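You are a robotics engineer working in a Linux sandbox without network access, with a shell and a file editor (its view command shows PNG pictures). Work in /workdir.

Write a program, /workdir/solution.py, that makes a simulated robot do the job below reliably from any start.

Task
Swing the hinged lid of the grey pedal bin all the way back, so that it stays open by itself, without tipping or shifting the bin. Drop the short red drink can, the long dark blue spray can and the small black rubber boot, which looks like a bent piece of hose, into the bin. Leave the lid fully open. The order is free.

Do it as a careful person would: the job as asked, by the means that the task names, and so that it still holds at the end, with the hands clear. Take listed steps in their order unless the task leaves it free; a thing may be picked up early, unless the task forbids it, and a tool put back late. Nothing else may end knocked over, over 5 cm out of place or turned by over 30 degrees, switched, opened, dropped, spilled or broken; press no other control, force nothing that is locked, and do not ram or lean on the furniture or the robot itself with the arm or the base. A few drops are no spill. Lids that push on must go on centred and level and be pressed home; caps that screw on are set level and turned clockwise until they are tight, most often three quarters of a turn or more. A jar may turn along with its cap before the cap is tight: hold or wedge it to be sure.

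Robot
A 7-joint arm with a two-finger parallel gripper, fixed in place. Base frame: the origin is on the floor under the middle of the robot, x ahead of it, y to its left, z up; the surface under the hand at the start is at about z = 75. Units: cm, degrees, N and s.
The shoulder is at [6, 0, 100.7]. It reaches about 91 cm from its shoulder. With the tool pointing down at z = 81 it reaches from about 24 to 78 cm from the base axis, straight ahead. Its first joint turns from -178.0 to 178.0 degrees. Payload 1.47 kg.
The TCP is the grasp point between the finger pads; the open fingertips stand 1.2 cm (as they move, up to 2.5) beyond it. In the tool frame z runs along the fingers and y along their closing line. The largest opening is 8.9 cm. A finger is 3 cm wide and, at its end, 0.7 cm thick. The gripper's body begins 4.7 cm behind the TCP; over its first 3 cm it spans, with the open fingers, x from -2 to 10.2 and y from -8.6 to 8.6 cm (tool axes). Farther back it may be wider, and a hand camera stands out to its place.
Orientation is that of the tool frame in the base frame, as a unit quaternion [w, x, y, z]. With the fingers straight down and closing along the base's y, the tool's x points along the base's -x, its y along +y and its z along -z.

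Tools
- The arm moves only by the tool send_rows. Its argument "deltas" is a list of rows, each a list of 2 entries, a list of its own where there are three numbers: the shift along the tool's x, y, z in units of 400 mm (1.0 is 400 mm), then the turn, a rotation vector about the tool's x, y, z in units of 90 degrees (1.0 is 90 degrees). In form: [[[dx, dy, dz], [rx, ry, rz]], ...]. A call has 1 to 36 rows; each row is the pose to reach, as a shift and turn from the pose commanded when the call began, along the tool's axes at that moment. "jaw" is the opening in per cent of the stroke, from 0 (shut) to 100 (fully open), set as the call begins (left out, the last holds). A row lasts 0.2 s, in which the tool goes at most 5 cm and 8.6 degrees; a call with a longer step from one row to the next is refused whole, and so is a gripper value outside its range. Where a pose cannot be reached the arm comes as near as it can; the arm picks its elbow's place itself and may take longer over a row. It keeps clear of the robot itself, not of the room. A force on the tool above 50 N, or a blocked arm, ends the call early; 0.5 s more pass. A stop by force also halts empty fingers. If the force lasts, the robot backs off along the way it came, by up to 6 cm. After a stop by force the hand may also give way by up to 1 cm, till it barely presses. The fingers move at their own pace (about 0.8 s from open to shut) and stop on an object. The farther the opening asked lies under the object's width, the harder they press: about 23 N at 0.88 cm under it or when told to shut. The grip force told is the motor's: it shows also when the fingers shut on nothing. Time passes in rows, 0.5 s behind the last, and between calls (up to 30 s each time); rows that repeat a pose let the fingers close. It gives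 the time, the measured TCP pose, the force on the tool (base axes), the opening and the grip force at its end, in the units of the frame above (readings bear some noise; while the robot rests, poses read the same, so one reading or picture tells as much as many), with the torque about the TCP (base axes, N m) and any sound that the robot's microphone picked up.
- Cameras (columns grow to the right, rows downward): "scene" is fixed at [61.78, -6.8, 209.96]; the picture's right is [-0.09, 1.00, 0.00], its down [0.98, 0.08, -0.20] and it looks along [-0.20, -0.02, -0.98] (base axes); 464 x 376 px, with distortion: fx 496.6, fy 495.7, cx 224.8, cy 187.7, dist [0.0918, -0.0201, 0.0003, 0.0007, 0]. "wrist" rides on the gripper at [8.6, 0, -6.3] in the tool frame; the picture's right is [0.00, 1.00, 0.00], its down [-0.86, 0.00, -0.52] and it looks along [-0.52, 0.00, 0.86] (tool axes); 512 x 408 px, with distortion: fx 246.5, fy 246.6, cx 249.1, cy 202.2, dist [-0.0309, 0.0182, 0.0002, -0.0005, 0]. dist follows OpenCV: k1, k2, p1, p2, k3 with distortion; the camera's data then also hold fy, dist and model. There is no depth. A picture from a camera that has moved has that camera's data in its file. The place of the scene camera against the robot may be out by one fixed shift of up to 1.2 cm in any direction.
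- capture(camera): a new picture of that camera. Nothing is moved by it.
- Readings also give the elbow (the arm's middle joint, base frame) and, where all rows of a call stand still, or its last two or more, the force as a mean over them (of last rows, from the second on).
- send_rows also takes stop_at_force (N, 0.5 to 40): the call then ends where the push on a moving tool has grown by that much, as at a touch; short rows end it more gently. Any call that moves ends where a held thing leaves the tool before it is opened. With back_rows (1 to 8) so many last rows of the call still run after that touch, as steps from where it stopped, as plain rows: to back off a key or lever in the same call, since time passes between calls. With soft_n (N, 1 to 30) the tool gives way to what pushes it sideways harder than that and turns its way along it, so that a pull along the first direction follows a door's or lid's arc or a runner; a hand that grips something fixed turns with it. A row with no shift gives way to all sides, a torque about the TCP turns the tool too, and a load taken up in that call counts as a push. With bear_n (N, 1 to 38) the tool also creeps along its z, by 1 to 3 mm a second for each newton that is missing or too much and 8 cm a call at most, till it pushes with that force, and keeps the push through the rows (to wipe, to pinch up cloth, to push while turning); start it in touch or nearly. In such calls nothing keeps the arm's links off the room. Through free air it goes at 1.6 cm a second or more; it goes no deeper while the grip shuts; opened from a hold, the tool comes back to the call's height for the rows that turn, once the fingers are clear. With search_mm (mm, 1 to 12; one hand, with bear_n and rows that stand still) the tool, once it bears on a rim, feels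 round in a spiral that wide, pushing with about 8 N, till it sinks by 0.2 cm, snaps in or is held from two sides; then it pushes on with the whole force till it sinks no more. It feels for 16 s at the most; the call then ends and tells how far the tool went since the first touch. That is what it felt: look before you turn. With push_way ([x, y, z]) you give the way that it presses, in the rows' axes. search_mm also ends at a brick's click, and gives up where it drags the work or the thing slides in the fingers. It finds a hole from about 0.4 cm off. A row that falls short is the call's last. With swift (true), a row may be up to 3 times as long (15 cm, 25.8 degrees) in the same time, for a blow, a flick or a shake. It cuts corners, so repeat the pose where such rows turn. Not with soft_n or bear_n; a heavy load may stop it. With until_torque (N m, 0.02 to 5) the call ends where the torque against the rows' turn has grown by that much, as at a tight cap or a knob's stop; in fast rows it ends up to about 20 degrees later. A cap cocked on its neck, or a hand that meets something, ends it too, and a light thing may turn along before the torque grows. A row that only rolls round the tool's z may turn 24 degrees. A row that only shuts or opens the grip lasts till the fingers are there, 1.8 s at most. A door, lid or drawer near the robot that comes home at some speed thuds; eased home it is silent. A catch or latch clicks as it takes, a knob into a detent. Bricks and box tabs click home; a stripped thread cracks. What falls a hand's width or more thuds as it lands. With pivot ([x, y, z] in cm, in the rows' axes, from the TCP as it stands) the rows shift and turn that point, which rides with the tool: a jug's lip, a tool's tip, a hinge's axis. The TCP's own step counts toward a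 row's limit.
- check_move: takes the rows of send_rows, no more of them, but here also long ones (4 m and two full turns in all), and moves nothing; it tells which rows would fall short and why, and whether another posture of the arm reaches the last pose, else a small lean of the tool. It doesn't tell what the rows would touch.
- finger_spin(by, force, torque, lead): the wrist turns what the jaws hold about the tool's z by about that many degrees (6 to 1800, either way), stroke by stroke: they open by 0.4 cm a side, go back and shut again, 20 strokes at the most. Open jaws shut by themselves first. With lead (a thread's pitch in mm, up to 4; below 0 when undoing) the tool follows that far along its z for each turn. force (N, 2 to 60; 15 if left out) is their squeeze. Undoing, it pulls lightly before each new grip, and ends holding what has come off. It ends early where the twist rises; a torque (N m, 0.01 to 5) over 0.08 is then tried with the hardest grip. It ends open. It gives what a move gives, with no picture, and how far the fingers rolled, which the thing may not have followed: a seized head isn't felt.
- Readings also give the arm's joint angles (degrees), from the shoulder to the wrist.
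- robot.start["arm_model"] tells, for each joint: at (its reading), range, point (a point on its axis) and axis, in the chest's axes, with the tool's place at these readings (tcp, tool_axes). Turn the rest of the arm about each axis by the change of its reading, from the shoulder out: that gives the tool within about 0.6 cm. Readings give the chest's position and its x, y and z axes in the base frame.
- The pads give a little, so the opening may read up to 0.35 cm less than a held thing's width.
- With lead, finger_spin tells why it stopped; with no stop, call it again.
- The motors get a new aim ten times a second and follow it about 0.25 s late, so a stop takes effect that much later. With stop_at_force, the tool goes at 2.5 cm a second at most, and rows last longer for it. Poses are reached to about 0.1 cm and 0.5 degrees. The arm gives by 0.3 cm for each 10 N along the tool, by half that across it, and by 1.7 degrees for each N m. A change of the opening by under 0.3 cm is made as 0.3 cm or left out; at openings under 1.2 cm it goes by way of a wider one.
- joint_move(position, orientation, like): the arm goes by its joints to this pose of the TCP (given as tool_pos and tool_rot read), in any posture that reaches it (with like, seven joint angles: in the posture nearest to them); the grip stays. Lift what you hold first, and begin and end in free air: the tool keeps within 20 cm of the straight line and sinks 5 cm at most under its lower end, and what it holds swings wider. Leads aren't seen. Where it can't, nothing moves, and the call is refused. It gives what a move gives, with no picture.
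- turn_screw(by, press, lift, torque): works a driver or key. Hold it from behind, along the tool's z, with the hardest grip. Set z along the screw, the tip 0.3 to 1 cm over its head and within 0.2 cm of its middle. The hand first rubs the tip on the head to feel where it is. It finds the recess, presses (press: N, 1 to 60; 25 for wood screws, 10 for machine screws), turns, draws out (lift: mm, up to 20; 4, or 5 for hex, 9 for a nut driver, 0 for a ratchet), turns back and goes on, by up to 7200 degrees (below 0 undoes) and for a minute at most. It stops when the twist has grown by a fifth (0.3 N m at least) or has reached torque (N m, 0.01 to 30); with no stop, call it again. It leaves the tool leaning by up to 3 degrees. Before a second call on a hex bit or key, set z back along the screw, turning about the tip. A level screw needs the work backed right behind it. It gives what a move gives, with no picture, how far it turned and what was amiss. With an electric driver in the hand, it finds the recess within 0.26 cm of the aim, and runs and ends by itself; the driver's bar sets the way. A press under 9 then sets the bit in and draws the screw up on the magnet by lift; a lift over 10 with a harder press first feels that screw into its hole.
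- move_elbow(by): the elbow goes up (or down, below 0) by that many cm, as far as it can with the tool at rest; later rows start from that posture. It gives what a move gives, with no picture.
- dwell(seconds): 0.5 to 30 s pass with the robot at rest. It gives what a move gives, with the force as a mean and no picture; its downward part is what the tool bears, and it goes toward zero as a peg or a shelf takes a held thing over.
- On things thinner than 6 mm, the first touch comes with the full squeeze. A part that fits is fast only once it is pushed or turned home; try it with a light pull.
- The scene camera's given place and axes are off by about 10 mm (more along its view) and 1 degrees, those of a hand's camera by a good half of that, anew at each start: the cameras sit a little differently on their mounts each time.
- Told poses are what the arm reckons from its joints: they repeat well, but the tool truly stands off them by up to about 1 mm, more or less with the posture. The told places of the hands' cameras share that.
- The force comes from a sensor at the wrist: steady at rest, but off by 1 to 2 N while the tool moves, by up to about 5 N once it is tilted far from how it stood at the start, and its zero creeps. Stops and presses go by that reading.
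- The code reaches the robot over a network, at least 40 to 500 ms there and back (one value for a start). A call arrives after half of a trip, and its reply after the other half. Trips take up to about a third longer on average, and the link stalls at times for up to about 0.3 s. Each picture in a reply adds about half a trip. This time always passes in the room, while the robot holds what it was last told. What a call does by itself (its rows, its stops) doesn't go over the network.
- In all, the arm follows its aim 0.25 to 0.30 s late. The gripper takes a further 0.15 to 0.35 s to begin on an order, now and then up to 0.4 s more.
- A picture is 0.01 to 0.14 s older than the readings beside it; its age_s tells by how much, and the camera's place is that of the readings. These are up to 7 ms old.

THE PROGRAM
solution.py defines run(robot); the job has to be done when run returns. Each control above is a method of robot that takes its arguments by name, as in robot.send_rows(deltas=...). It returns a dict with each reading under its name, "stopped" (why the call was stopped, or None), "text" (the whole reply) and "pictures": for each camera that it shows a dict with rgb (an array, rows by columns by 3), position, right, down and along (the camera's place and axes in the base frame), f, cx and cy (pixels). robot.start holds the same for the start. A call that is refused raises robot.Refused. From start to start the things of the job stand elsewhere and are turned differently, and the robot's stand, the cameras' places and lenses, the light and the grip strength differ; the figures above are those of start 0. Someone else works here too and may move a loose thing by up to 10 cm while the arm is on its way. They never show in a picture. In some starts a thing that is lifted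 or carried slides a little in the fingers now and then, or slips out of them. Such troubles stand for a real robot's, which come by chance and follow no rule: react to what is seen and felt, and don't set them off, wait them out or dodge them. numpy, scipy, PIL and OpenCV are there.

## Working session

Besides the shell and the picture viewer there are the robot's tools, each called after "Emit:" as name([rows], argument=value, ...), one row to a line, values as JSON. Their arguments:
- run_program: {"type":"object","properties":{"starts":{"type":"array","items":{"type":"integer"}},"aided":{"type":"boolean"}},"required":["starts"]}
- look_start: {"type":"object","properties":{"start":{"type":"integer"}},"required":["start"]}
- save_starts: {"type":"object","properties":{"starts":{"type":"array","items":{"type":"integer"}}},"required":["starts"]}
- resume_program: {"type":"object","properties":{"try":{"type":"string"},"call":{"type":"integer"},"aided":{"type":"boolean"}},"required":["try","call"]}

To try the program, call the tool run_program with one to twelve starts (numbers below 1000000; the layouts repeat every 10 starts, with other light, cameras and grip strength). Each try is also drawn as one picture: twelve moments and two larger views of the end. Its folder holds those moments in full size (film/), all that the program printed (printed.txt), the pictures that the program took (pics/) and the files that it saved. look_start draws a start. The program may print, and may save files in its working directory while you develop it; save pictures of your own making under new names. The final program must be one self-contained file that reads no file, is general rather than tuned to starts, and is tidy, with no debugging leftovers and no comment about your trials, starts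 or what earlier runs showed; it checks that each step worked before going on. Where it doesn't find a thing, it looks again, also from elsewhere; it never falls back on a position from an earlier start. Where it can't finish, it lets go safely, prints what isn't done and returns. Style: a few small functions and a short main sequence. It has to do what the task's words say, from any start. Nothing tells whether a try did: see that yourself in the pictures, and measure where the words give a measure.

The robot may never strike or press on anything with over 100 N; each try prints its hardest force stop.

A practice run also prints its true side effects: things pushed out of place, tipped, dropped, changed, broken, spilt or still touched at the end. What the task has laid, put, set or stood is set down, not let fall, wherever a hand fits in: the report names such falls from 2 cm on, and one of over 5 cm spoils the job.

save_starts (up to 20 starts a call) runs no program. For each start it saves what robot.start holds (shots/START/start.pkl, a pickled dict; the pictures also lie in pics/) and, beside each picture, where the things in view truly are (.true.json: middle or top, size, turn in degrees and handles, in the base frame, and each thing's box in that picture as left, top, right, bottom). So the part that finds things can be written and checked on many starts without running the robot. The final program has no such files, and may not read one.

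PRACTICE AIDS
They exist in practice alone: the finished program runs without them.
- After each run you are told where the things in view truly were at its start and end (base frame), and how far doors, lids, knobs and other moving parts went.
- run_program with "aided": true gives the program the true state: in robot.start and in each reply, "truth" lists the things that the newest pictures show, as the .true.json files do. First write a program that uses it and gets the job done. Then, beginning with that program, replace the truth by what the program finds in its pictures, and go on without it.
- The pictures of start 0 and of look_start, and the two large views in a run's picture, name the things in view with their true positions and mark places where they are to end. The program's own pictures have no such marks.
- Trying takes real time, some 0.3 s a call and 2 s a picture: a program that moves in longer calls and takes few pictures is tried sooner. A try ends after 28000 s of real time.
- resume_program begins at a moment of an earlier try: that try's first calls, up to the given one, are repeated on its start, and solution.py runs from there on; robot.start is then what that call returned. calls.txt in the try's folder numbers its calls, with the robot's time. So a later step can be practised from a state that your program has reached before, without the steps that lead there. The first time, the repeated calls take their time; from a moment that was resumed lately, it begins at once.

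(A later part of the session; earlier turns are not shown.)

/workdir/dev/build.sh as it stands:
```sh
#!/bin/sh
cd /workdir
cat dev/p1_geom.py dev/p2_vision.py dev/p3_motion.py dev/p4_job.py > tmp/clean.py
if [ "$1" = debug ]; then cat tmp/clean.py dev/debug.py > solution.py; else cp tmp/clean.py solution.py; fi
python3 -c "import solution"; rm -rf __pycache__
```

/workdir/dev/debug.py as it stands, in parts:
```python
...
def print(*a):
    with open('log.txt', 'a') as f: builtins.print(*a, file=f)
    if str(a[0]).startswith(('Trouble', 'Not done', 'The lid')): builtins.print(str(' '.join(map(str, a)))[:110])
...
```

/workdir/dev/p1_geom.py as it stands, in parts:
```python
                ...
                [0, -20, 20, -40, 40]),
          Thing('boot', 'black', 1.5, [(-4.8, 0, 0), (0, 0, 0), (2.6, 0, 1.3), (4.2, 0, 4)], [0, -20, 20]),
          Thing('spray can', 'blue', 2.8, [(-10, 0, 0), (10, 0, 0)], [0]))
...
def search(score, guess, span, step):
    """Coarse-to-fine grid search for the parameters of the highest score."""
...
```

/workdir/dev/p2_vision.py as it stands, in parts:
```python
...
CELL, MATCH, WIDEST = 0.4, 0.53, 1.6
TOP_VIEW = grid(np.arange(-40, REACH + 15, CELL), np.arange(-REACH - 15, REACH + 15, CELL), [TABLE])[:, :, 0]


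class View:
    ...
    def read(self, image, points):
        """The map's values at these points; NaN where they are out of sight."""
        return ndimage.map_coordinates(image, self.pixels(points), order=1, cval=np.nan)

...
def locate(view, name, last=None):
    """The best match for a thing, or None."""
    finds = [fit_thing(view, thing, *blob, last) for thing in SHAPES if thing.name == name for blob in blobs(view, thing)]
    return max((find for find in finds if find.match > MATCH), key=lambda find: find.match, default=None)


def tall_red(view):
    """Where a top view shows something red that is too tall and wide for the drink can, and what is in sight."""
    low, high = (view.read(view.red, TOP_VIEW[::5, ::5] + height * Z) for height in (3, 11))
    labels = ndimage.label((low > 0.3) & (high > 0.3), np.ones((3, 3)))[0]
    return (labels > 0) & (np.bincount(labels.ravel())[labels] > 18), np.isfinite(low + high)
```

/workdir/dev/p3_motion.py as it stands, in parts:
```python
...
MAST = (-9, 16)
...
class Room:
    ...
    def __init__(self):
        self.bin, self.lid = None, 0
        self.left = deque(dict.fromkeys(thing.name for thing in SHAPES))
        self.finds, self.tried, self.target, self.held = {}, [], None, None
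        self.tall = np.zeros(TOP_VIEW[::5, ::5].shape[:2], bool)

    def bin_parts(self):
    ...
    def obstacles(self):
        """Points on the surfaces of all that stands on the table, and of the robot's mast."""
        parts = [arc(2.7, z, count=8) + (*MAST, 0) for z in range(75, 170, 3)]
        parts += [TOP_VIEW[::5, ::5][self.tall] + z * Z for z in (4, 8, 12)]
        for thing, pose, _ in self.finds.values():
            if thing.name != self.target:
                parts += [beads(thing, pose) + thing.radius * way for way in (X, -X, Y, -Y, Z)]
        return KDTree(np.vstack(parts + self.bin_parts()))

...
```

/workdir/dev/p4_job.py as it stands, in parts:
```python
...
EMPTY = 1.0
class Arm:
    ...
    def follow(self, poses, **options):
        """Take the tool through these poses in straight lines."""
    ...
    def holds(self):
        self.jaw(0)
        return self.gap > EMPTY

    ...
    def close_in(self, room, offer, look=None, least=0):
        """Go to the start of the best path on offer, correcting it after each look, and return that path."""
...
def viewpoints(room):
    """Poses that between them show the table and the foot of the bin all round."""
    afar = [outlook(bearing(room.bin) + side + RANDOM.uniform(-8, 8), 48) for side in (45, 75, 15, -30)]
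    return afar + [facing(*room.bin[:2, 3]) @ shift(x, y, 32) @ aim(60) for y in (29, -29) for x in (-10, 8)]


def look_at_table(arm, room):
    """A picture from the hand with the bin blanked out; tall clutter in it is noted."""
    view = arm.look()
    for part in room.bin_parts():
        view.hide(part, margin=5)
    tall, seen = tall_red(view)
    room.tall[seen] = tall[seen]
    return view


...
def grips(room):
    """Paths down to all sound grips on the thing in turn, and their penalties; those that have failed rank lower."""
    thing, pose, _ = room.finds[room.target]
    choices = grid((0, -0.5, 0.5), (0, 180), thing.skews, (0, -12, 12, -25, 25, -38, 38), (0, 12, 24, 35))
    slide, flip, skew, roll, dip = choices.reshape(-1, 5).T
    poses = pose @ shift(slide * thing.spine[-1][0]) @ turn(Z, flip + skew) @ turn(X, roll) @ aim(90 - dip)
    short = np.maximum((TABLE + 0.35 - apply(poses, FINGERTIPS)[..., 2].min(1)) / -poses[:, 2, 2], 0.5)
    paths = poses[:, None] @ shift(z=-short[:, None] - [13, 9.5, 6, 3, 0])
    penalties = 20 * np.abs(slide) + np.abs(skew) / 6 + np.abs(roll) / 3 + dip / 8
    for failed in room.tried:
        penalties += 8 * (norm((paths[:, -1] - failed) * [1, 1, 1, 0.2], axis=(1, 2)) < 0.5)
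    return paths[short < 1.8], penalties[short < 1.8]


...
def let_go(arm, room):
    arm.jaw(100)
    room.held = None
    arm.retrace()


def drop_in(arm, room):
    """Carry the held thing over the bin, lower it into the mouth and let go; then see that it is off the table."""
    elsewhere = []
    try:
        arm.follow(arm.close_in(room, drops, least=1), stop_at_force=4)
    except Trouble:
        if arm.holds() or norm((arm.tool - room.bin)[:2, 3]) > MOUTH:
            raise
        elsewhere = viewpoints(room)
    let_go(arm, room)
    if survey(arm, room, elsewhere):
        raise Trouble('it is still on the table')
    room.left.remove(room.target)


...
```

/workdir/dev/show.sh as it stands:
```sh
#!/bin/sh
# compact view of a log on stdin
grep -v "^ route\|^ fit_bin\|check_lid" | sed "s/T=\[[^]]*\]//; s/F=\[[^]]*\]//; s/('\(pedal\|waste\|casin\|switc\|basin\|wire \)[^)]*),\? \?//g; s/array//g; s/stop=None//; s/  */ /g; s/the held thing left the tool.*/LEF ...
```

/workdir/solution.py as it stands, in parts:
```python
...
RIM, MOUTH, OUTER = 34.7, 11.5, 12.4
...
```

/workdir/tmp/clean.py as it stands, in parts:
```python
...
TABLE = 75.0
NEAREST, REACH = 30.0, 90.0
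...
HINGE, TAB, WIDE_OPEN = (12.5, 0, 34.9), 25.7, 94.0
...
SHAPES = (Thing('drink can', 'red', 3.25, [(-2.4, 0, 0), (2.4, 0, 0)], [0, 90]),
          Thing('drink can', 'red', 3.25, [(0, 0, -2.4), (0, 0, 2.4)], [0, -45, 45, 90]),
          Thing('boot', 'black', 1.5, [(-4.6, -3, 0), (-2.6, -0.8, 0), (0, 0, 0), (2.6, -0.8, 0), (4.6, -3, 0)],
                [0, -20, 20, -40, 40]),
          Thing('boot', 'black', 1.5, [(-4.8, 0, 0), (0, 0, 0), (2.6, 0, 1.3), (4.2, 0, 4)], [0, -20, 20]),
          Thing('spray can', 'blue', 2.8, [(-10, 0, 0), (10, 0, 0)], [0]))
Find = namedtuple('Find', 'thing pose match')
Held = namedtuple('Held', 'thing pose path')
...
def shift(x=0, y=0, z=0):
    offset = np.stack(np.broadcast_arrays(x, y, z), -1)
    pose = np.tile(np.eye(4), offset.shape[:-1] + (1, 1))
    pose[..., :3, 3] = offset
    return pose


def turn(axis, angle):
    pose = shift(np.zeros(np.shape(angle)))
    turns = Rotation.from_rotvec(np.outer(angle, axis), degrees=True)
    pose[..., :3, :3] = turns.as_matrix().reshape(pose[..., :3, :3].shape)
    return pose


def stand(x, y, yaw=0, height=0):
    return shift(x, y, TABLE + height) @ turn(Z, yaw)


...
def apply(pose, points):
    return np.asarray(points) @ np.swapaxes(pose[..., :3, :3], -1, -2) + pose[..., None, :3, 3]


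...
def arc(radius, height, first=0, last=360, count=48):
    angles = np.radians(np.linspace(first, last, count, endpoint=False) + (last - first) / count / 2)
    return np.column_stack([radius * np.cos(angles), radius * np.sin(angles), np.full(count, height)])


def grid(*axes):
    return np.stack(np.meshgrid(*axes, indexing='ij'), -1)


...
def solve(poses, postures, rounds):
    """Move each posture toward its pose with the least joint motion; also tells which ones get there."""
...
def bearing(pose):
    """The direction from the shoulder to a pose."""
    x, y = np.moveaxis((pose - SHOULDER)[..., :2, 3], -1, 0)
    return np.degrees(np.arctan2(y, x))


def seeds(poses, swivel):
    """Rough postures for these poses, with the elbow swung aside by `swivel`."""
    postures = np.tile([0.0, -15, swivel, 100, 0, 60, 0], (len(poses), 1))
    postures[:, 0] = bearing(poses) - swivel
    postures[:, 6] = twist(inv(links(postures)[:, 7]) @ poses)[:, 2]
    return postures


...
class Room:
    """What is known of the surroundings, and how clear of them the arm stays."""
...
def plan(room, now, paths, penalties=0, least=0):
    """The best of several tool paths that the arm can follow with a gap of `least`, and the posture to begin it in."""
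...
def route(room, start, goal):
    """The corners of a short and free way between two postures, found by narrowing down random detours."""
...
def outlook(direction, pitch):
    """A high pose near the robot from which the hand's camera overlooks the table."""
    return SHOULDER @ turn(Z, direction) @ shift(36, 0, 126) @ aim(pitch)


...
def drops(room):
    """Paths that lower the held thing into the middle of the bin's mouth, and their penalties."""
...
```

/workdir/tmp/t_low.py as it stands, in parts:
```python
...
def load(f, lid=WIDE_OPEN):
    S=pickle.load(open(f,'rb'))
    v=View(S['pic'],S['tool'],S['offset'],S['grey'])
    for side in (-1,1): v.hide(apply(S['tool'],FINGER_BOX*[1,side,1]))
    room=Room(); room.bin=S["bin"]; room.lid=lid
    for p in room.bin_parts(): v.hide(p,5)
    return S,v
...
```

```bash
cd /workdir && cat tmp/t_low.py tmp/t_feas.py tmp/t_show.py
```

```text
import pickle,glob,sys
exec(open('tmp/clean.py').read())
from PIL import Image
def load(f, lid=WIDE_OPEN):
    S=pickle.load(open(f,'rb'))
    v=View(S['pic'],S['tool'],S['offset'],S['grey'])
    for side in (-1,1): v.hide(apply(S['tool'],FINGER_BOX*[1,side,1]))
    room=Room(); room.bin=S["bin"]; room.lid=lid
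    for p in room.bin_parts(): v.hide(p,5)
    return S,v
if __name__=='__main__':
    rows=[]
    for f in sys.argv[1:]:
        S,v=load(f)
        t=[t for t in S['truth'] if t['name']=='bent boot'][0]
        pts=TOP_VIEW+BOOT.radius*Z
        m,seen=colour_mask(v,'black',pts)
        i,j=np.unravel_index(norm(pts[...,:2]-t['centre'][:2],axis=-1).argmin(),m.shape)
        sl=np.s_[i-40:i+40,j-40:j+40]
        light,warm=v.read(v.light,pts)[sl],v.read(v.warm,pts)[sl]
        def g(a,lo,hi): return cv2.resize(np.uint8(np.clip((np.nan_to_num(a,nan=lo)-lo)/(hi-lo),0,1)*255),(408,408),interpolation=cv2.INTER_NEAREST)[...,None].repeat(3,2)
        rows.append(np.hstack([S['pic']['rgb'],g(light,-2,0.5),g(warm,-0.2,0.8),g(m[sl]*1.,0,1)]))
        print(f,S['tool'][:3,3].round(1),locate(v,BOOT))
    Image.fromarray(np.vstack(rows)).save('tmp/v.png')
import sys,time
exec(open('tmp/clean.py').read())
rng=np.random.default_rng(int(sys.argv[1]))
BINS=[(60,-25,0),(60,-15,0),(55,-25,0),(28.3,-56.6,-45),(56.6,21.2,45),(60.1,24.8,45)]
res=[];TT=[]
for k in range(int(sys.argv[2])):
    room=Room(); room.bin=stand(*BINS[rng.integers(len(BINS))]); room.lid=WIDE_OPEN
    i=rng.choice([0,2,4]); th=SHAPES[i]
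    while True:
        a=rng.uniform(40,150); r=rng.uniform(14,30)
        P=room.bin@turn(Z,a)@shift(r,0,th.radius)@turn(Z,rng.uniform(0,360))
        b=np.linspace(th.spine[:-1],th.spine[1:],20).reshape(-1,3)
        d=norm((apply(P,b)-room.bin[:3,3])[:,:2],axis=1).min()-th.radius-12.4
        if -0.2<d<5 and 38<norm(P[:2,3])<84: break
    room.finds[th.name]=Find(th,P,1); room.target=th.name
    now=solve(outlook(bearing(P),48)[None],seeds(outlook(bearing(P),48)[None],0),30)[0][0]
    try:
        ok=0; t0=time.time(); path,q=plan(room,now,*grips(room),0); ok=0.01; TT.append(time.time()-t0)
        room.held=Held(th,inv(path[-1])@P,path)
        p2,q2=plan(room,q,*drops(room),1); ok=0.1
        route(room,q,q2); ok=1
    except Trouble: pass
    res.append((i,d,ok,a,norm(P[:2,3])))
res=np.array(res)
for i in (0,2,4):
    print(SHAPES[i].name,[f"{lo}-{hi}: {res[m,2].sum().round(2)}/{m.sum()}" for lo,hi in ((-1,1),(1,2),(2,3),(3,4),(4,6),(6,8)) for m in [(res[:,0]==i)&(res[:,1]>lo)&(res[:,1]<=hi)]])
print(res[(res[:,2]==0)&(res[:,1]>4)].round(1))
print(np.mean(TT),max(TT))
import sys
__name__='x'
exec(open('tmp/t_low.py').read())
ims=[]
for f in sys.argv[1:]:
    f=glob.glob(f+'*')[0]
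    S,v=load(f); im=S['pic']['rgb'].copy()
    for th,c in zip(("spray can","drink can","boot"),((0,255,255),(0,255,0),(255,0,255))):
        fd=locate(v,th)
        if fd:
            p=v.pixels(apply(fd.pose,fd.thing.spine))[::-1].T
            cv2.polylines(im,[np.int32(p)],False,c,2); cv2.putText(im,f'{fd.match:.2f}',tuple(np.int32(p[0]).clip(20,380)),0,0.6,c,2)
    ims.append(im)
while len(ims)%3: ims.append(ims[0]*0)
Image.fromarray(np.vstack([np.hstack(ims[i:i+3]) for i in range(0,len(ims),3)])).save('tmp/v.png')
```

```bash
cd /workdir && sed -n "155,185p" runs/014_start34/log.txt | dev/show.sh 190; python3 tmp/t_show.py runs/014_start34/snap_14 runs/014_start34/snap_19 runs/014_start34/snap_16
```

```text
 locate 0.2s ('boot', (([ 53.07, -62. , 76.5 , -73.33]), 0.84, 'shape', 2))
 send_ t=220.3 p=[ 30.3 -26.6 126. ] q=[-13 -51 -16 124 -28 66 22] gap=8.88 
 plan 0.0s (([ 18.44, -46.96, 134. ]), 'z', ([ 0.67, -0.64, -0.37]), 'x', ([ 0.27, -0.26, 0.93]), ([ -2., -57., -47., 113., -36., 41., -4.]))
 joint t=221.8 p=[ 18.4 -47. 134.1] q=[ -2 -57 -47 112 -35 41 -5] dq=0.8 gap=8.88 
 plan 0.0s (([ 27.77, -28.67, 126. ]), 'z', ([ 0.4 , -0.53, -0.74]), 'x', ([ 0.45, -0.59, 0.67]), ([-17., -51., -16., 124., -29., 67., 23.]))
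 joint t=224.3 p=[ 27.8 -28.7 126. ] q=[-17 -51 -16 124 -29 66 22] dq=0.5 gap=8.88 
 cap 19 wrist look_at_table [('drink', [28.6, -64.1, 80.5], -84.0, 13), ('bent ', [51.4, -63.0, 76.4], 88.0, 169), ('spray', [30.2, -59.3, 87.5], 117.0, 56)]
 locate 0.2s ('boot', (([ 53.17, -61.9 , 76.5 , -71.67]), 0.88, 'shape', 2))
Trouble with the boot: the arm cannot get there freely.
 send_ t=227.1 p=[ 27.7 -28.7 126. ] q=[-17 -51 -16 124 -29 66 22] gap=8.88 
 plan 0.0s (([ 18.41, -46.94, 134. ]), 'z', ([ 0.67, -0.64, -0.37]), 'x', ([ 0.27, -0.26, 0.93]), ([ -3., -57., -46., 113., -35., 41., -5.]))
 joint t=229.3 p=[ 18.4 -46.9 134. ] q=[ -4 -56 -46 113 -33 40 -6] dq=1.9 gap=8.88 
 plan 0.0s (([ 27.82, -28.63, 126. ]), 'z', ([ 0.41, -0.53, -0.74]), 'x', ([ 0.45, -0.59, 0.67]), ([-17., -51., -16., 124., -29., 67., 23.]))
 joint t=231.9 p=[ 27.8 -28.6 126. ] q=[-18 -51 -16 124 -28 66 22] dq=1.1 gap=8.88 
 cap 21 wrist look_at_table [('drink', [28.6, -64.1, 80.5], -84.0, 13), ('bent ', [51.4, -63.0, 76.4], 88.0, 169), ('spray', [30.2, -59.3, 87.5], 117.0, 56)]
 locate 0.2s ('boot', (([ 53.16, -61.95, 76.5 , -71.67]), 0.86, 'shape', 2))
Trouble with the boot: the arm cannot get there freely.
 send_ t=235.4 p=[ 27.8 -28.6 126. ] q=[-18 -51 -16 124 -28 66 22] gap=8.88 
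 plan 0.0s (([ 18.39, -46.92, 134. ]), 'z', ([ 0.67, -0.64, -0.37]), 'x', ([ 0.27, -0.26, 0.93]), ([ -3., -56., -46., 113., -34., 40., -6.]))
 joint t=236.9 p=[ 18.4 -46.9 134. ] q=[ -4 -56 -46 113 -33 40 -6] dq=0.7 gap=8.88 
```

View /workdir/tmp/v.png

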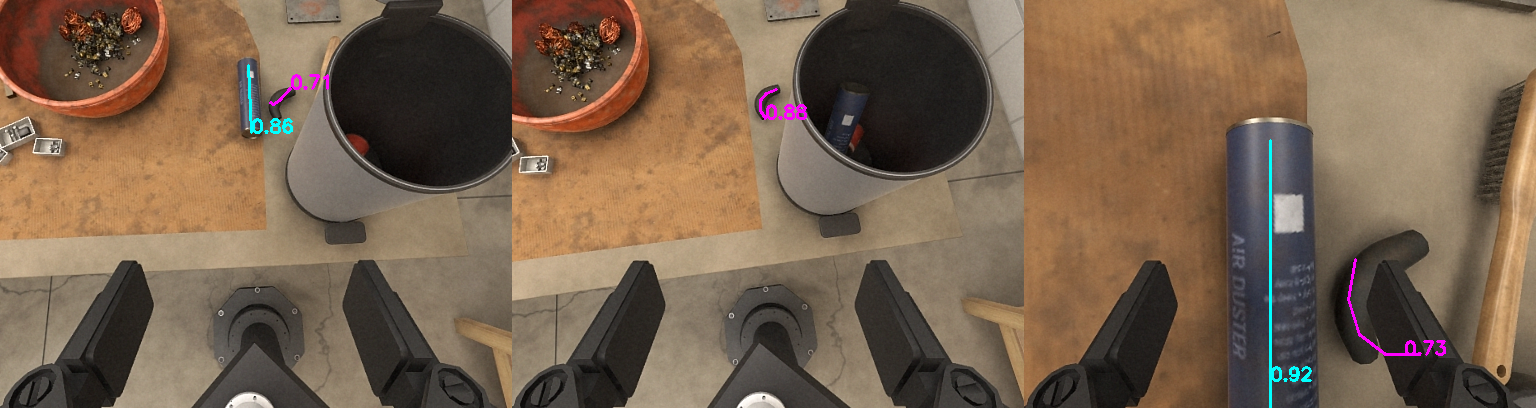

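```bash
cd /workdir && cat > tmp/t_34.py <<'EOF'
__name__='x'
exec(open('tmp/t_low.py').read())
np.set_printoptions(precision=1,suppress=True,linewidth=200)
S,v=load(glob.glob('runs/014_start34/snap_19*')[0])
room=Room(); room.bin=S['bin']; room.lid=WIDE_OPEN
f=locate(v,'boot'); room.finds['boot']=f; room.target='boot'
tall,seen=tall_red(v); print('tall',tall.sum(), TOP_VIEW[::5,::5][tall].min(0), TOP_VIEW[::5,::5][tall].max(0))
now=np.array([-17,-51,-16,124,-29,66,22.])
def diag(room,now,paths,pen):
    starts = [np.tile(now, (len(paths), 1))] + [seeds(paths[:, 0], swivel) for swivel in (-60, -25, 0, 25, 60)]
    P = np.tile(paths, (len(starts), 1, 1, 1))
    track = [solve(P[:, 0], np.vstack(starts), 25)]
    for poses in P.swapaxes(0, 1)[1:]:
        track.append(solve(poses, track[-1][0], 4))
    postures, reached = (np.stack(part, 1) for part in zip(*track))
    gaps = room.gaps(postures, TABLE - 3).min(1)
    ok=reached.all(1)
    print(len(paths),'reached first',reached[:,0].sum(),'all',ok.sum(),'free',(gaps.min(1)>0).sum(),'both',(ok&(gaps.min(1)>0)).sum())
    for i in np.flatnonzero(ok)[np.argsort(-gaps.min(1)[ok])][:6]:
        print(gaps[i].min().round(2),gaps[i].argmin(),P[i,-1,:3,2],P[i,-1,:3,0],postures[i,-1])
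paths,pen=grips(room)
diag(room,now,paths,pen)
room.tall=tall
diag(room,now,paths,pen)
EOF
python3 tmp/t_34.py
```

```text
Traceback (most recent call last):
  File "/workdir/tmp/t_34.py", line 7, in <module>
    tall,seen=tall_red(v); print('tall',tall.sum(), TOP_VIEW[::5,::5][tall].min(0), TOP_VIEW[::5,::5][tall].max(0))
                                                    ~~~~~~~~~~~~~~~~~~~~~~~~~~~^^^
ValueError: zero-size array to reduction operation minimum which has no identity
```

```bash
cd /workdir && sed -i "s/; print('tall'.*/; print('tall',tall.sum())/" tmp/t_34.py && python3 tmp/t_34.py; python3 - <<'EOF'
import json,glob
for s in range(10):
    d=json.load(open(glob.glob(f'/workdir/shots/{s}/pics/*scene.true.json')[0]))
    d=d if isinstance(d,list) else d.get('things',d)
    print(s,[(t['name'],t.get('centre',t.get('top')),t.get('size')) for t in d])
EOF
```

```text
tall 0
120 reached first 54 all 36 free 66 both 0
-0.2 10 [-0.  -0.2 -1. ] [-0.  -1.   0.2] [-31.7  80.2 -59.7  38.6  54.1  69.2  28.3]
-1.21 10 [-0.  -0.2 -1. ] [-0.  -1.   0.2] [-39.8  71.7 -26.8  41.2  19.3  61.4  36.6]
-1.27 10 [ 0.1 -0.2 -1. ] [ 0.3 -0.9  0.2] [-28.8  77.8 -59.5  46.8  59.   65.5   3. ]
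-1.32 10 [-0.  -0.2 -1. ] [-0.  -1.   0.2] [-41.1  71.1 -23.2  41.4  15.5  60.9  37.8]
-2.2 10 [ 0.1 -0.2 -1. ] [ 0.3 -0.9  0.2] [-36.8  69.  -32.   49.   29.7  56.9  10.5]
-2.62 10 [ 0.1 -0.2 -1. ] [ 0.3 -0.9  0.2] [-40.5  67.1 -22.9  49.6  19.8  55.1  13.9]
120 reached first 54 all 36 free 66 both 0
-0.2 10 [-0.  -0.2 -1. ] [-0.  -1.   0.2] [-31.7  80.2 -59.7  38.6  54.1  69.2  28.3]
-1.21 10 [-0.  -0.2 -1. ] [-0.  -1.   0.2] [-39.8  71.7 -26.8  41.2  19.3  61.4  36.6]
-1.27 10 [ 0.1 -0.2 -1. ] [ 0.3 -0.9  0.2] [-28.8  77.8 -59.5  46.8  59.   65.5   3. ]
-1.32 10 [-0.  -0.2 -1. ] [-0.  -1.   0.2] [-41.1  71.1 -23.2  41.4  15.5  60.9  37.8]
-2.2 10 [ 0.1 -0.2 -1. ] [ 0.3 -0.9  0.2] [-36.8  69.  -32.   49.   29.7  56.9  10.5]
-2.62 10 [ 0.1 -0.2 -1. ] [ 0.3 -0.9  0.2] [-40.5  67.1 -22.9  49.6  19.8  55.1  13.9]
0 [('pedal bin lid', [59.9, -25.0, 111.3], None), ('drink can', [41.4, 12.1, 78.2], [6.6, 6.3, 6.5]), ('bent boot', [53.3, 11.2, 76.4], [10.5, 5.9, 3.2]), ('spray can', [65.7, 19.2, 77.8], [20.6, 5.5, 5.7])]
1 [('pedal bin lid', [59.9, -15.0, 111.3], None), ('drink can', [59.8, 30.4, 78.2], [6.6, 6.3, 6.5]), ('bent boot', [44.6, 29.9, 76.4], [10.5, 5.9, 3.2]), ('spray can', [58.9, 6.2, 77.8], [20.6, 5.5, 5.7])]
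2 [('pedal bin lid', [59.9, -20.0, 111.3], None), ('drink can', [45.4, 18.0, 78.2], [6.6, 6.3, 6.5]), ('bent boot', [61.2, 28.7, 76.4], [10.5, 5.9, 3.2]), ('spray can', [71.3, 0.0, 77.8], [20.6, 5.5, 5.7])]
3 [('pedal bin lid', [54.9, -25.0, 111.3], None), ('drink can', [46.9, 4.8, 78.2], [6.6, 6.3, 6.5]), ('bent boot', [42.6, 25.6, 76.4], [10.5, 5.9, 3.2]), ('spray can', [71.0, 5.7, 77.8], [20.6, 5.5, 5.7])]
4 [('pedal bin lid', [28.2, -56.5, 111.3], None), ('drink can', [44.8, -25.6, 78.2], [6.6, 6.3, 6.5]), ('bent boot', [63.1, -20.9, 76.4], [10.5, 5.9, 3.2]), ('spray can', [58.1, -57.2, 77.8], [20.6, 5.5, 5.7])]
5 [('pedal bin lid', [59.9, -20.0, 111.3], None), ('drink can', [46.0, 0.1, 78.2], [6.6, 6.3, 6.5]), ('bent boot', [52.1, 44.3, 76.4], [10.5, 5.9, 3.2]), ('spray can', [64.9, 22.6, 77.8], [20.6, 5.5, 5.7])]
6 [('pedal bin lid', [59.9, -15.0, 111.3], None), ('drink can', [57.4, 13.2, 78.2], [6.6, 6.3, 6.5]), ('bent boot', [65.5, 41.4, 76.4], [10.5, 5.9, 3.2]), ('spray can', [80.0, 10.3, 77.8], [20.6, 5.5, 5.7])]
7 [('pedal bin lid', [59.9, -20.0, 111.3], None), ('drink can', [71.6, 2.0, 78.2], [6.6, 6.3, 6.5]), ('bent boot', [45.4, 28.5, 76.4], [10.5, 5.9, 3.2]), ('spray can', [59.1, 15.6, 77.8], [20.6, 5.5, 5.7])]
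8 [('pedal bin lid', [56.5, 21.1, 111.3], None), ('drink can', [31.1, 23.6, 78.2], [6.6, 6.3, 6.5]), ('bent boot', [18.6, 38.2, 76.4], [10.5, 5.9, 3.2]), ('spray can', [25.7, 54.7, 77.8], [20.6, 5.5, 5.7])]
9 [('pedal bin lid', [60.0, 24.7, 111.3], None), ('drink can', [44.8, 38.0, 78.2], [6.6, 6.3, 6.5]), ('bent boot', [27.9, 55.7, 76.4], [10.5, 5.9, 3.2]), ('spray can', [62.2, 51.9, 77.8], [20.6, 5.5, 5.7])]
```

```bash
cd /workdir && cat > tmp/t_tall.py <<'EOF'
__name__='x'
exec(open('tmp/t_low.py').read())
np.set_printoptions(precision=1,suppress=True,linewidth=200)
for d in sorted(glob.glob('runs/014_start4[2-9]'))+['runs/014_start30','runs/014_start34']:
    acc=np.zeros(TOP_VIEW[::5,::5].shape[:2],bool); out=[]; basin=None
    for f in sorted(glob.glob(d+'/snap*look_at_table*'))[:14]:
        S,v=load(f)
        tall,seen=tall_red(v); acc[seen]=tall[seen]
        out.append(f'{tall.sum()}/{acc.sum()}')
        for t in S['truth']:
            if 'basin' in t['name']: basin=t
    P=TOP_VIEW[::5,::5][acc]
    print(d,' '.join(out),P.min(0) if len(P) else '',P.max(0) if len(P) else '', basin and (basin.get('centre'),basin.get('size')))
EOF
python3 tmp/t_tall.py
```

```text
runs/014_start42 0/0 0/0 0/0 0/0 0/0 0/0 0/0 0/0 0/0 25/25 0/25 0/25 22/28 [80. 49. 75.] [104.  63.  75.] ([96.6, 41.3, 81.0], [42.2, 41.4, 12.0])
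runs/014_start43 20/20 0/20 0/20 48/48 28/40 0/40 0/40 29/41 49/49 0/49 0/49 60/60 [74. 19. 75.] [104.  57.  75.] ([91.6, 36.3, 81.0], [42.2, 41.4, 12.0])
runs/014_start44 0/0 0/0 0/0 0/0 0/0 0/0 0/0 0/0 0/0 0/0 0/0 0/0 0/0 0/0   None
runs/014_start45 0/0 0/0 0/0 24/24 0/13 0/13 0/13 0/13 0/12 0/11 0/11 0/11 0/11 [92. 57. 75.] [104.  61.  75.] ([96.6, 41.3, 81.0], [42.2, 41.4, 12.0])
runs/014_start46 0/0 0/0 0/0 0/0 0/0 0/0 0/0 0/0 25/25 0/25 0/25 23/24 [80. 53. 75.] [98. 67. 75.] ([96.6, 46.3, 81.0], [42.2, 41.4, 12.0])
runs/014_start47 0/0 0/0 0/0 0/0 0/0 0/0 0/0 0/0 0/0 0/0 0/0 0/0 0/0 0/0   None
runs/014_start48 0/0 0/0 0/0 0/0 0/0 0/0 0/0 0/0 0/0 0/0 0/0 0/0   ([39.1, 90.4, 81.0], [42.2, 41.4, 12.0])
runs/014_start49 0/0 0/0 0/0 0/0 0/0 0/0 0/0 0/0 0/0 0/0 0/0 0/0   ([42.6, 94.0, 81.0], [42.2, 41.4, 12.0])
runs/014_start30 0/0 0/0 0/0 0/0 0/0 0/0 0/0 0/0 0/0 0/0 0/0 0/0   ([96.6, 36.3, 81.0], [42.2, 41.4, 12.0])
runs/014_start34 0/0 0/0 0/0 0/0 0/0 0/0 0/0 0/0 0/0 0/0 0/0 0/0 0/0 0/0   ([97.5, -39.1, 81.0], [42.2, 41.4, 12.0])
```

```bash
cd /workdir && cat > tmp/t_tall.py <<'EOF'
__name__='x'
exec(open('tmp/t_low.py').read())
np.set_printoptions(precision=1,suppress=True,linewidth=200)
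C=TOP_VIEW[::5,::5]
rows=[]
for d in ['runs/014_start42','runs/014_start43','runs/014_start46','runs/014_start48','runs/014_start49','runs/014_start34']:
    acc=np.zeros(C.shape[:2],bool); out=[]; basin=None; ims=[]
    fs=sorted(glob.glob(d+'/snap*look_at_table*'))[:12]
    for f in fs:
        for t in pickle.load(open(f,'rb'))['truth']:
            if 'basin' in t['name']: basin=t
    for f in fs:
        S,v=load(f)
        red=v.read(v.red,C+11*Z); acc=np.where(np.isnan(red),acc,red>0.3)
        lab=ndimage.label(acc,np.ones((3,3)))[0]; cnt=np.bincount(lab.ravel()); tall=acc&(cnt[lab]>25)
        im=np.zeros(C.shape[:2]+(3,),np.uint8); im[np.isfinite(red)]=60; im[acc]=(0,160,0); im[tall]=(255,0,0)
        if basin:
            ring=np.abs(norm(C[...,:2]-basin['centre'][:2],axis=-1)-21)<1; im[ring,2]=255
        im[0]=im[:,0]=255
        ims.append(im[::-1,::-1]); out.append(sorted(cnt[1:])[::-1][:3])
    print(d,[list(map(int,o)) for o in out])
    rows.append(np.hstack(ims+[ims[0]*0]*(12-len(ims))))
im=np.vstack(rows); Image.fromarray(cv2.resize(im,None,fx=1.5,fy=1.5,interpolation=cv2.INTER_NEAREST)).save('tmp/v.png')
EOF
python3 tmp/t_tall.py
```

```text
runs/014_start42 [[77, 7, 4], [77, 4, 4], [77, 4, 2], [78, 2, 2], [78, 2, 2], [78, 2, 2], [78, 2, 2], [78, 2, 2], [77, 2, 2], [157, 2, 2], [157, 2, 2], [157, 2, 2]]
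runs/014_start43 [[125, 6, 5], [125, 5, 4], [125, 5, 4], [170, 5, 4], [172, 8, 2], [172, 8, 2], [172, 8, 2], [170, 8, 2], [175, 8, 2], [175, 8, 2], [175, 8, 2], [180, 8, 2]]
runs/014_start46 [[49, 22, 7], [49, 22, 4], [49, 22, 2], [94, 1, 1], [67, 22, 1], [63, 22, 1], [64, 22, 1], [91, 1, 1], [129], [129], [129], [130]]
runs/014_start48 [[75, 5, 2], [75, 3, 2], [75, 2, 1], [150], [139], [139], [139], [135], [136], [136], [136], [137]]
runs/014_start49 [[58, 8, 7], [58, 8, 6], [58, 8, 5], [63, 57], [57, 54], [57, 54], [57, 54], [55, 54], [130], [130], [130], [132]]
runs/014_start34 [[63, 10, 5], [63, 10, 3], [63, 10, 2], [82, 1, 1], [80, 2, 2], [80, 2, 2], [80, 2, 2], [113, 1], [113, 1], [113, 1], [115, 1], [131, 1]]
```

View /workdir/tmp/v.png

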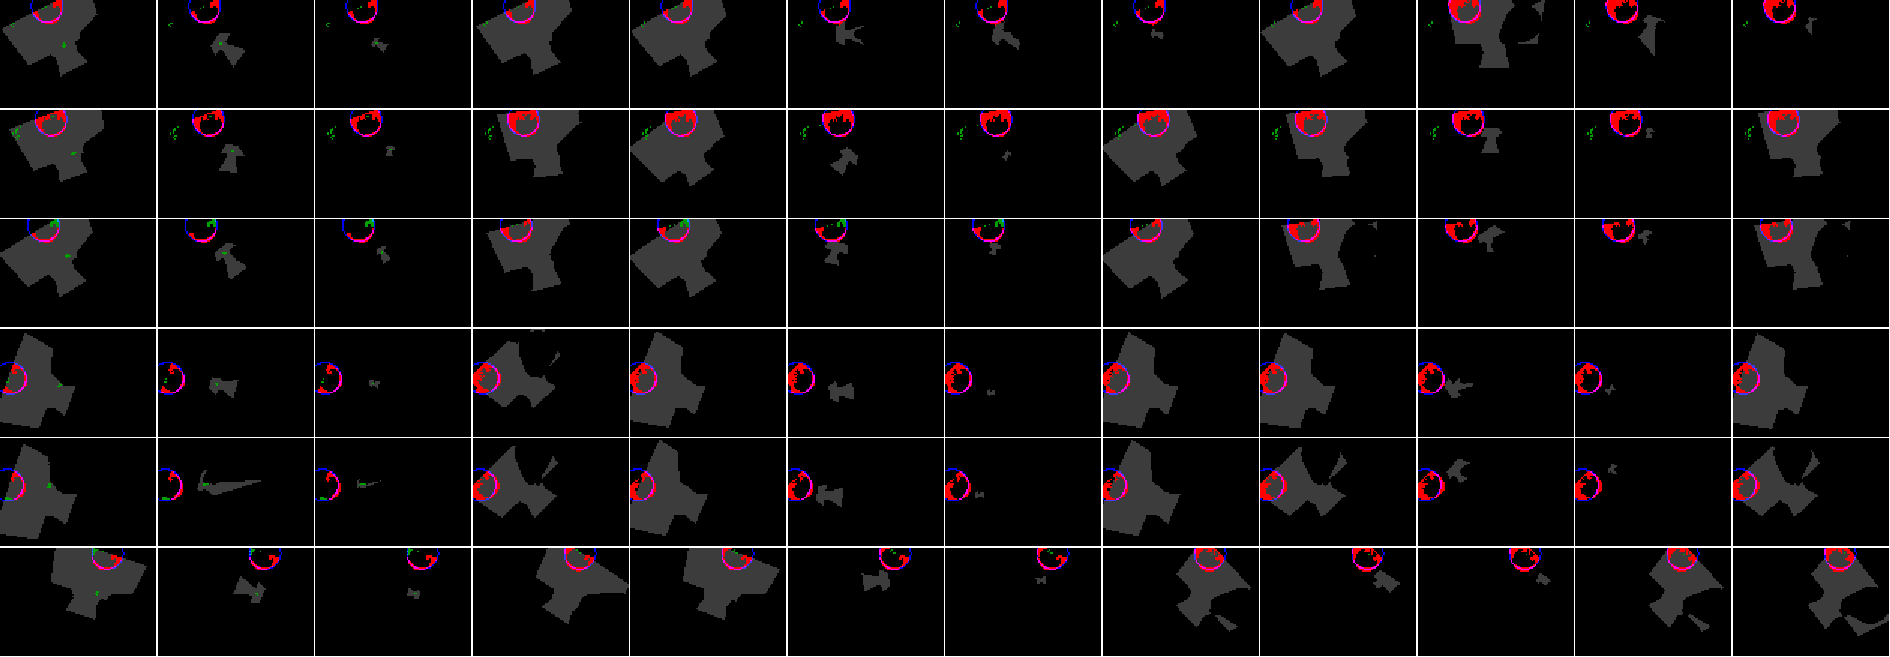

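```bash
cd /workdir && python3 - <<'EOF'
import re
p='dev/p2_vision.py'; s=open(p).read()
i=s.index('def tall_red(view):')
s=s[:i].rstrip()+'\n'
s=s.replace("TOP_VIEW = grid(np.arange(-40, REACH + 15, CELL), np.arange(-REACH - 15, REACH + 15, CELL), [TABLE])[:, :, 0]\n",
"TOP_VIEW = grid(np.arange(-40, REACH + 15, CELL), np.arange(-REACH - 15, REACH + 15, CELL), [TABLE])[:, :, 0]\nBASIN_LEVEL = TOP_VIEW[::5, ::5] + 11 * Z\n")
open(p,'w').write(s)
p='dev/p3_motion.py'; s=open(p).read()
s=s.replace("        self.tall = np.zeros(TOP_VIEW[::5, ::5].shape[:2], bool)\n","        self.red = np.zeros(BASIN_LEVEL.shape[:2], bool)\n")
s=s.replace('''        """Points on the surfaces of all that stands on the table, and of the robot's mast."""
        parts = [arc(2.7, z, count=8) + (*MAST, 0) for z in range(75, 170, 3)]
        parts += [TOP_VIEW[::5, ::5][self.tall] + z * Z for z in (4, 8, 12)]
''','''        """Points on the robot's mast, the wide red basin, the things that are not in turn and the bin."""
        parts = [arc(2.7, z, count=8) + (*MAST, 0) for z in range(75, 170, 3)]
        patches = ndimage.label(self.red, np.ones((3, 3)))[0]
        parts.append(BASIN_LEVEL[self.red & (np.bincount(patches.ravel())[patches] > 25)])
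''')
open(p,'w').write(s)
p='dev/p4_job.py'; s=open(p).read()
s=s.replace('''    tall, seen = tall_red(view)
    room.tall[seen] = tall[seen]
''','''    red = view.read(view.red, BASIN_LEVEL)
    room.red = np.where(np.isnan(red), room.red, red > 0.3)
''')
s=s.replace('with the bin blanked out; tall clutter in it is noted.','with the bin blanked out; what it shows of the basin is noted.')
s=s.replace("(0, -12, 12, -25, 25, -38, 38), (0, 12, 24, 35))","(0, -12, 12, -25, 25, -38, 38), (0, 12, 24, 35, 46))")
s=s.replace('''    return paths[short < 1.8], penalties[short < 1.8]
''','''    sound = (2.5 - short) * np.cos(np.radians(dip)) + 1.5 * np.sin(np.radians(dip)) > 0.7
    return paths[sound], penalties[sound]
''')
open(p,'w').write(s)
EOF
dev/build.sh debug; sed -i 's/^tall,seen=.*//; s/^room.tall=tall//' tmp/t_34.py; python3 tmp/t_34.py | head -8
```

```text
390 reached first 716 all 621 free 601 both 128
4.59 25 [-0.2 -0.5 -0.8] [-0.3 -0.8  0.6] [-18.1  75.3 -52.5  58.   21.3  48.6  65.7]
4.59 25 [-0.2 -0.5 -0.8] [-0.3 -0.8  0.6] [-32.2  65.1 -21.8  58.2 -18.1  48.1  82.8]
4.59 25 [-0.2 -0.5 -0.8] [-0.3 -0.8  0.6] [-37.8  63.8 -11.3  57.4 -29.9  50.3  87.6]
4.59 25 [-0.2 -0.5 -0.8] [-0.3 -0.8  0.6] [-25.   80.9 -54.   43.4  23.2  54.8  66.3]
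4.59 25 [-0.2 -0.5 -0.8] [-0.3 -0.8  0.6] [-35.3  72.8 -22.4  43.8 -14.5  53.7  79.1]
4.59 25 [-0.2 -0.5 -0.8] [-0.3 -0.8  0.6] [-39.2  71.8 -12.5  43.2 -25.5  55.2  82.7]
390 reached first 716 all 621 free 601 both 128
```

```bash
cd /workdir && cat > tmp/t_feas2.py <<'EOF'
import sys,time
exec(open('tmp/clean.py').read())
np.set_printoptions(precision=1,suppress=True,linewidth=200)
rng=np.random.default_rng(int(sys.argv[1]))
BINS=[(60,-25,0),(60,-15,0),(55,-25,0),(28.3,-56.6,-45),(56.6,21.2,45),(60.1,24.8,45)]
res=[];TT=[]
for k in range(int(sys.argv[2])):
    room=Room(); room.bin=stand(*BINS[rng.integers(len(BINS))]); room.lid=WIDE_OPEN
    i=rng.choice([0,1,2,2,3,4]); th=SHAPES[i]
    while True:
        a=rng.uniform(20,180)*rng.choice([-1,1]); r=rng.uniform(14,45)
        P=room.bin@turn(Z,a)@shift(r,0,th.radius)@turn(Z,rng.uniform(0,360))
        b=np.linspace(th.spine[:-1],th.spine[1:],20).reshape(-1,3)
        d=norm((apply(P,b)-room.bin[:3,3])[:,:2],axis=1).min()-th.radius-12.4
        if -0.2<d and 38<norm(P[:2,3])<89: break
    room.finds[th.name]=Find(th,P,1); room.target=th.name
    now=solve(outlook(bearing(P),48)[None],seeds(outlook(bearing(P),48)[None],0),30)[0][0]
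    try:
        ok=0; t0=time.time(); path,q=plan(room,now,*grips(room),0); ok=0.01; TT.append(time.time()-t0)
        room.held=Held(th,inv(path[-1])@P,path)
        p2,q2=plan(room,q,*drops(room),1); ok=0.1
        route(room,q,q2); ok=1
    except Trouble: pass
    res.append((i,d,ok,a,norm(P[:2,3]),*room.bin[:2,3]))
res=np.array(res)
print(len(res),(res[:,2]==1).sum())
print(res[res[:,2]<1].round(1))
print(np.mean(TT),max(TT))
EOF
(timeout 550 python3 tmp/t_feas2.py 1 130 > tmp/f1.txt &  timeout 550 python3 tmp/t_feas2.py 2 130 > tmp/f2.txt; wait); cat tmp/f1.txt tmp/f2.txt
```

```text
130 119
[[  3.    2.5   0.   30.   78.1  60.1  24.8]
 [  2.    9.5   0.  -54.6  88.9  60.  -25. ]
 [  1.    8.9   0.  -41.1  88.6  60.  -25. ]
 [  2.   12.8   0.  -38.7  88.3  55.  -25. ]
 [  3.    4.7   0.  -46.6  81.8  56.6  21.2]
 [  1.    6.8   0.  -30.9  87.2  60.  -25. ]
 [  3.    5.1   0.  -69.3  79.1  28.3 -56.6]
 [  0.    9.1   0.  -36.7  88.6  28.3 -56.6]
 [  2.    6.7   0.  -34.   86.8  28.3 -56.6]
 [  1.    0.5   0.  -31.4  76.5  55.  -25. ]
 [  3.    7.2   0.  -41.3  84.8  56.6  21.2]]
1.1436053344181605 4.258303165435791
130 121
[[  3.    1.6   0.   50.1  66.4  56.6  21.2]
 [  2.   10.5   0.  -50.   88.3  55.  -25. ]
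 [  3.    3.1   0.  -37.2  82.7  28.3 -56.6]
 [  3.    4.    0.  -51.4  82.5  60.1  24.8]
 [  1.    9.5   0.  -30.5  85.4  55.  -25. ]
 [  3.    1.8   0.   48.8  71.6  60.1  24.8]
 [  1.   12.4   0.  -55.1  87.4  28.3 -56.6]
 [  4.    6.5   0.  -24.8  85.8  55.  -25. ]
 [  1.    1.3   0.  -22.2  78.6  60.  -15. ]]
1.05493158742416 3.2128372192382812
```

```bash
cd /workdir && for s in 44 47; do n=$(grep -n "Trouble" runs/014_start$s/log.txt | head -1 | cut -d: -f1); sed -n "$((n-9)),$((n+10))p" runs/014_start$s/log.txt | dev/show.sh 150 | grep "cap\|locate\|Trouble"; echo; done
```

```text
 cap 6 wrist look_at_table [('drink', [44.8, -25.6, 78.2], -111.0, 0), ('bent ', [63.1, -20.9, 76.4], 111.0, 11), ('spray', [58.1, -57.2, 77.8], 136.0
 locate 0.1s ('drink can', (([ 44.68, -26.01, 78.25, 68.33]), 0.9, 'shape', 0))
 cap 7 wrist look_at_table [('drink', [46.5, -17.8, 78.2], -76.0, 83), ('bent ', [63.1, -20.9, 76.4], 111.0, 11), ('spray', [58.1, -57.2, 77.8], 136.0
 locate 0.1s ('drink can', None)
Trouble with the drink can: no longer where it was seen.

 cap 6 wrist look_at_table [('drink', [71.6, 2.0, 78.2], 78.0, 0), ('bent ', [45.4, 28.5, 76.4], -83.0, 11), ('spray', [59.1, 15.6, 77.8], -169.0, 0),
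 locate 0.1s ('drink can', (([71.7 , 2.67, 78.25, 76.67]), 0.93, 'shape', 0))
 cap 7 wrist look_at_table [('drink', [69.4, -4.4, 78.2], 46.0, 72), ('bent ', [45.4, 28.5, 76.4], -83.0, 11), ('spray', [59.1, 15.6, 77.8], -169.0, 0
 locate 0.1s ('drink can', None)
Trouble with the drink can: no longer where it was seen.
```

```bash
cd /workdir && python3 - <<'EOF'
import glob,re,numpy as np
from collections import defaultdict
C=defaultdict(list); M=defaultdict(list)
for f in sorted(glob.glob('runs/01[2-4]_start*/log.txt')):
    kind=None
    for l in open(f):
        m=re.match(r'\s+cap \d+ \w+ (\w+)',l)
        if m: kind=m.group(1)
        if l.startswith(' fit_bin'):
            C[kind].append((float(re.search(r', ([-\d.]+)\)$',l.strip()).group(1)),f.split('/')[1]))
        if l.startswith(' locate') and 'shape' in l:
            m=re.search(r"\('([\w ]+)'.*, ([\d.]+), 'shape'",l); M[m.group(1)].append((float(m.group(2)),f.split('/')[1]))
for k,v in list(C.items())+list(M.items()):
    v.sort(); print(k,len(v),'median',v[len(v)//2][0],v[:5])
EOF
sed -i 's/(2.6, 0, 1.3), (4.2, 0, 4)\], \[0, -20, 20\]),/(2.6, 0, 1.3), (4.2, 0, 4)], [0, -20, 20, -40, 40]),/' dev/p1_geom.py; dev/build.sh debug; grep -n "boot" dev/p1_geom.py
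```

```text
find_bin 32 median 0.77 [(0.73, '013_start39'), (0.74, '013_start38'), (0.75, '013_start31'), (0.75, '013_start41'), (0.76, '012_start21')]
look_at_band 32 median 0.6 [(0.52, '013_start41'), (0.55, '014_start48'), (0.56, '012_start28'), (0.56, '014_start43'), (0.57, '012_start25')]
check_lid 181 median 0.89 [(0.79, '014_start46'), (0.8, '014_start46'), (0.8, '014_start46'), (0.81, '014_start46'), (0.82, '014_start42')]
drink can 83 median 0.92 [(0.7, '014_start44'), (0.85, '014_start44'), (0.85, '014_start44'), (0.86, '013_start39'), (0.88, '014_start44')]
boot 148 median 0.83 [(0.6, '013_start36'), (0.66, '013_start36'), (0.66, '013_start36'), (0.68, '013_start38'), (0.7, '013_start33')]
spray can 210 median 0.83 [(0.74, '014_start47'), (0.75, '014_start47'), (0.76, '014_start47'), (0.77, '014_start47'), (0.77, '014_start47')]
1:"""Swing the pedal bin's lid open and drop the drink can, the spray can and the boot into the bin.
27:          Thing('boot', 'black', 1.5, [(-4.6, -3, 0), (-2.6, -0.8, 0), (0, 0, 0), (2.6, -0.8, 0), (4.6, -3, 0)],
29:          Thing('boot', 'black', 1.5, [(-4.8, 0, 0), (0, 0, 0), (2.6, 0, 1.3), (4.2, 0, 4)], [0, -20, 20, -40, 40]),
```

```bash
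cd /workdir && python3 - <<'EOF'
p='dev/p4_job.py'; s=open(p).read()
s=s.replace('''    elsewhere = []
    try:
        arm.follow(arm.close_in(room, drops, least=1), stop_at_force=4)
    except Trouble:
        if arm.holds() or norm((arm.tool - room.bin)[:2, 3]) > MOUTH:
            raise
        elsewhere = viewpoints(room)
    let_go(arm, room)
''','''    try:
        arm.follow(arm.close_in(room, drops, least=1), stop_at_force=4)
    except Trouble:
        if arm.holds() or norm((arm.tool - room.bin)[:2, 3]) > MOUTH:
            raise
    elsewhere = [] if arm.gap > EMPTY else viewpoints(room)
    let_go(arm, room)
''')
open(p,'w').write(s)
EOF
dev/build.sh; awk 'length>120{print FILENAME":"FNR": "$0}' dev/p[1-4]*.py; wc solution.py; grep -h "heard" runs/014_start4[2-9]/log.txt | sed 's/.*gap=/gap=/' | sort | uniq -c
```

```text
dev/p2_vision.py:164:     finds = [fit_thing(view, thing, *blob, last) for thing in SHAPES if thing.name == name for blob in blobs(view, thing)]
dev/p3_motion.py:18:                    ((0, 2, -8.5, 4), (0, 6.5, -6.2, 2.3), (0, 5, -2, 1.7), (-0.8, 4.8, 0.5, 0.8), (0.8, 4.8, 0.5, 0.8))])
dev/p3_motion.py:19: FINGERTIPS = np.array([(x, side * y, z) for x in (-1.5, 1.5) for side in (-1, 1) for y, z in ((5.2, 1.2), (4, 2), (2.2, 2.5))])
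dev/p3_motion.py:39:         push = np.linalg.solve(jacobian.swapaxes(1, 2) @ jacobian + 1e-3 * np.eye(6), (error / np.maximum(1, size / 0.3))[..., None])
dev/p3_motion.py:60:     return apply(pose, np.linspace(thing.spine[:-1], thing.spine[1:], 2 + np.ptp(thing.spine).astype(int) // 4).reshape(-1, 3))
dev/p3_motion.py:129:         return np.concatenate(np.linspace(corners[..., :-1, :], corners[..., 1:, :], count, axis=-2).swapaxes(0, -3), -2)
dev/p3_motion.py:133:         steps = norm(np.diff(links(postures)[..., 7, :3, 3], axis=1), axis=-1) + norm(np.diff(postures, axis=1), axis=-1) / 4
dev/p4_job.py:126:     """Paths on which a shut fingertip's corner goes in under the lid's tab and raises it upright, and their penalties."""
dev/p4_job.py:261:     paths = room.bin @ shift(x[:, None], y[:, None], z[:, None] + np.outer(depth + 6, [1, 0.7, 0.35, 0])) @ poses[:, None]
  716  4234 32473 solution.py
      1 gap=0.0 stop=the held thing left the tool; the commanded pose is now the measured one ['heard: thud', 'stopped: the held thing left the tool; the commanded pose is now the measured one']
      2 gap=8.83 stop=None ['heard: thud']
      3 gap=8.84 stop=None ['heard: thud']
     11 gap=8.88 stop=None ['heard: thud']
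      8 gap=8.89 stop=None ['heard: thud']
```

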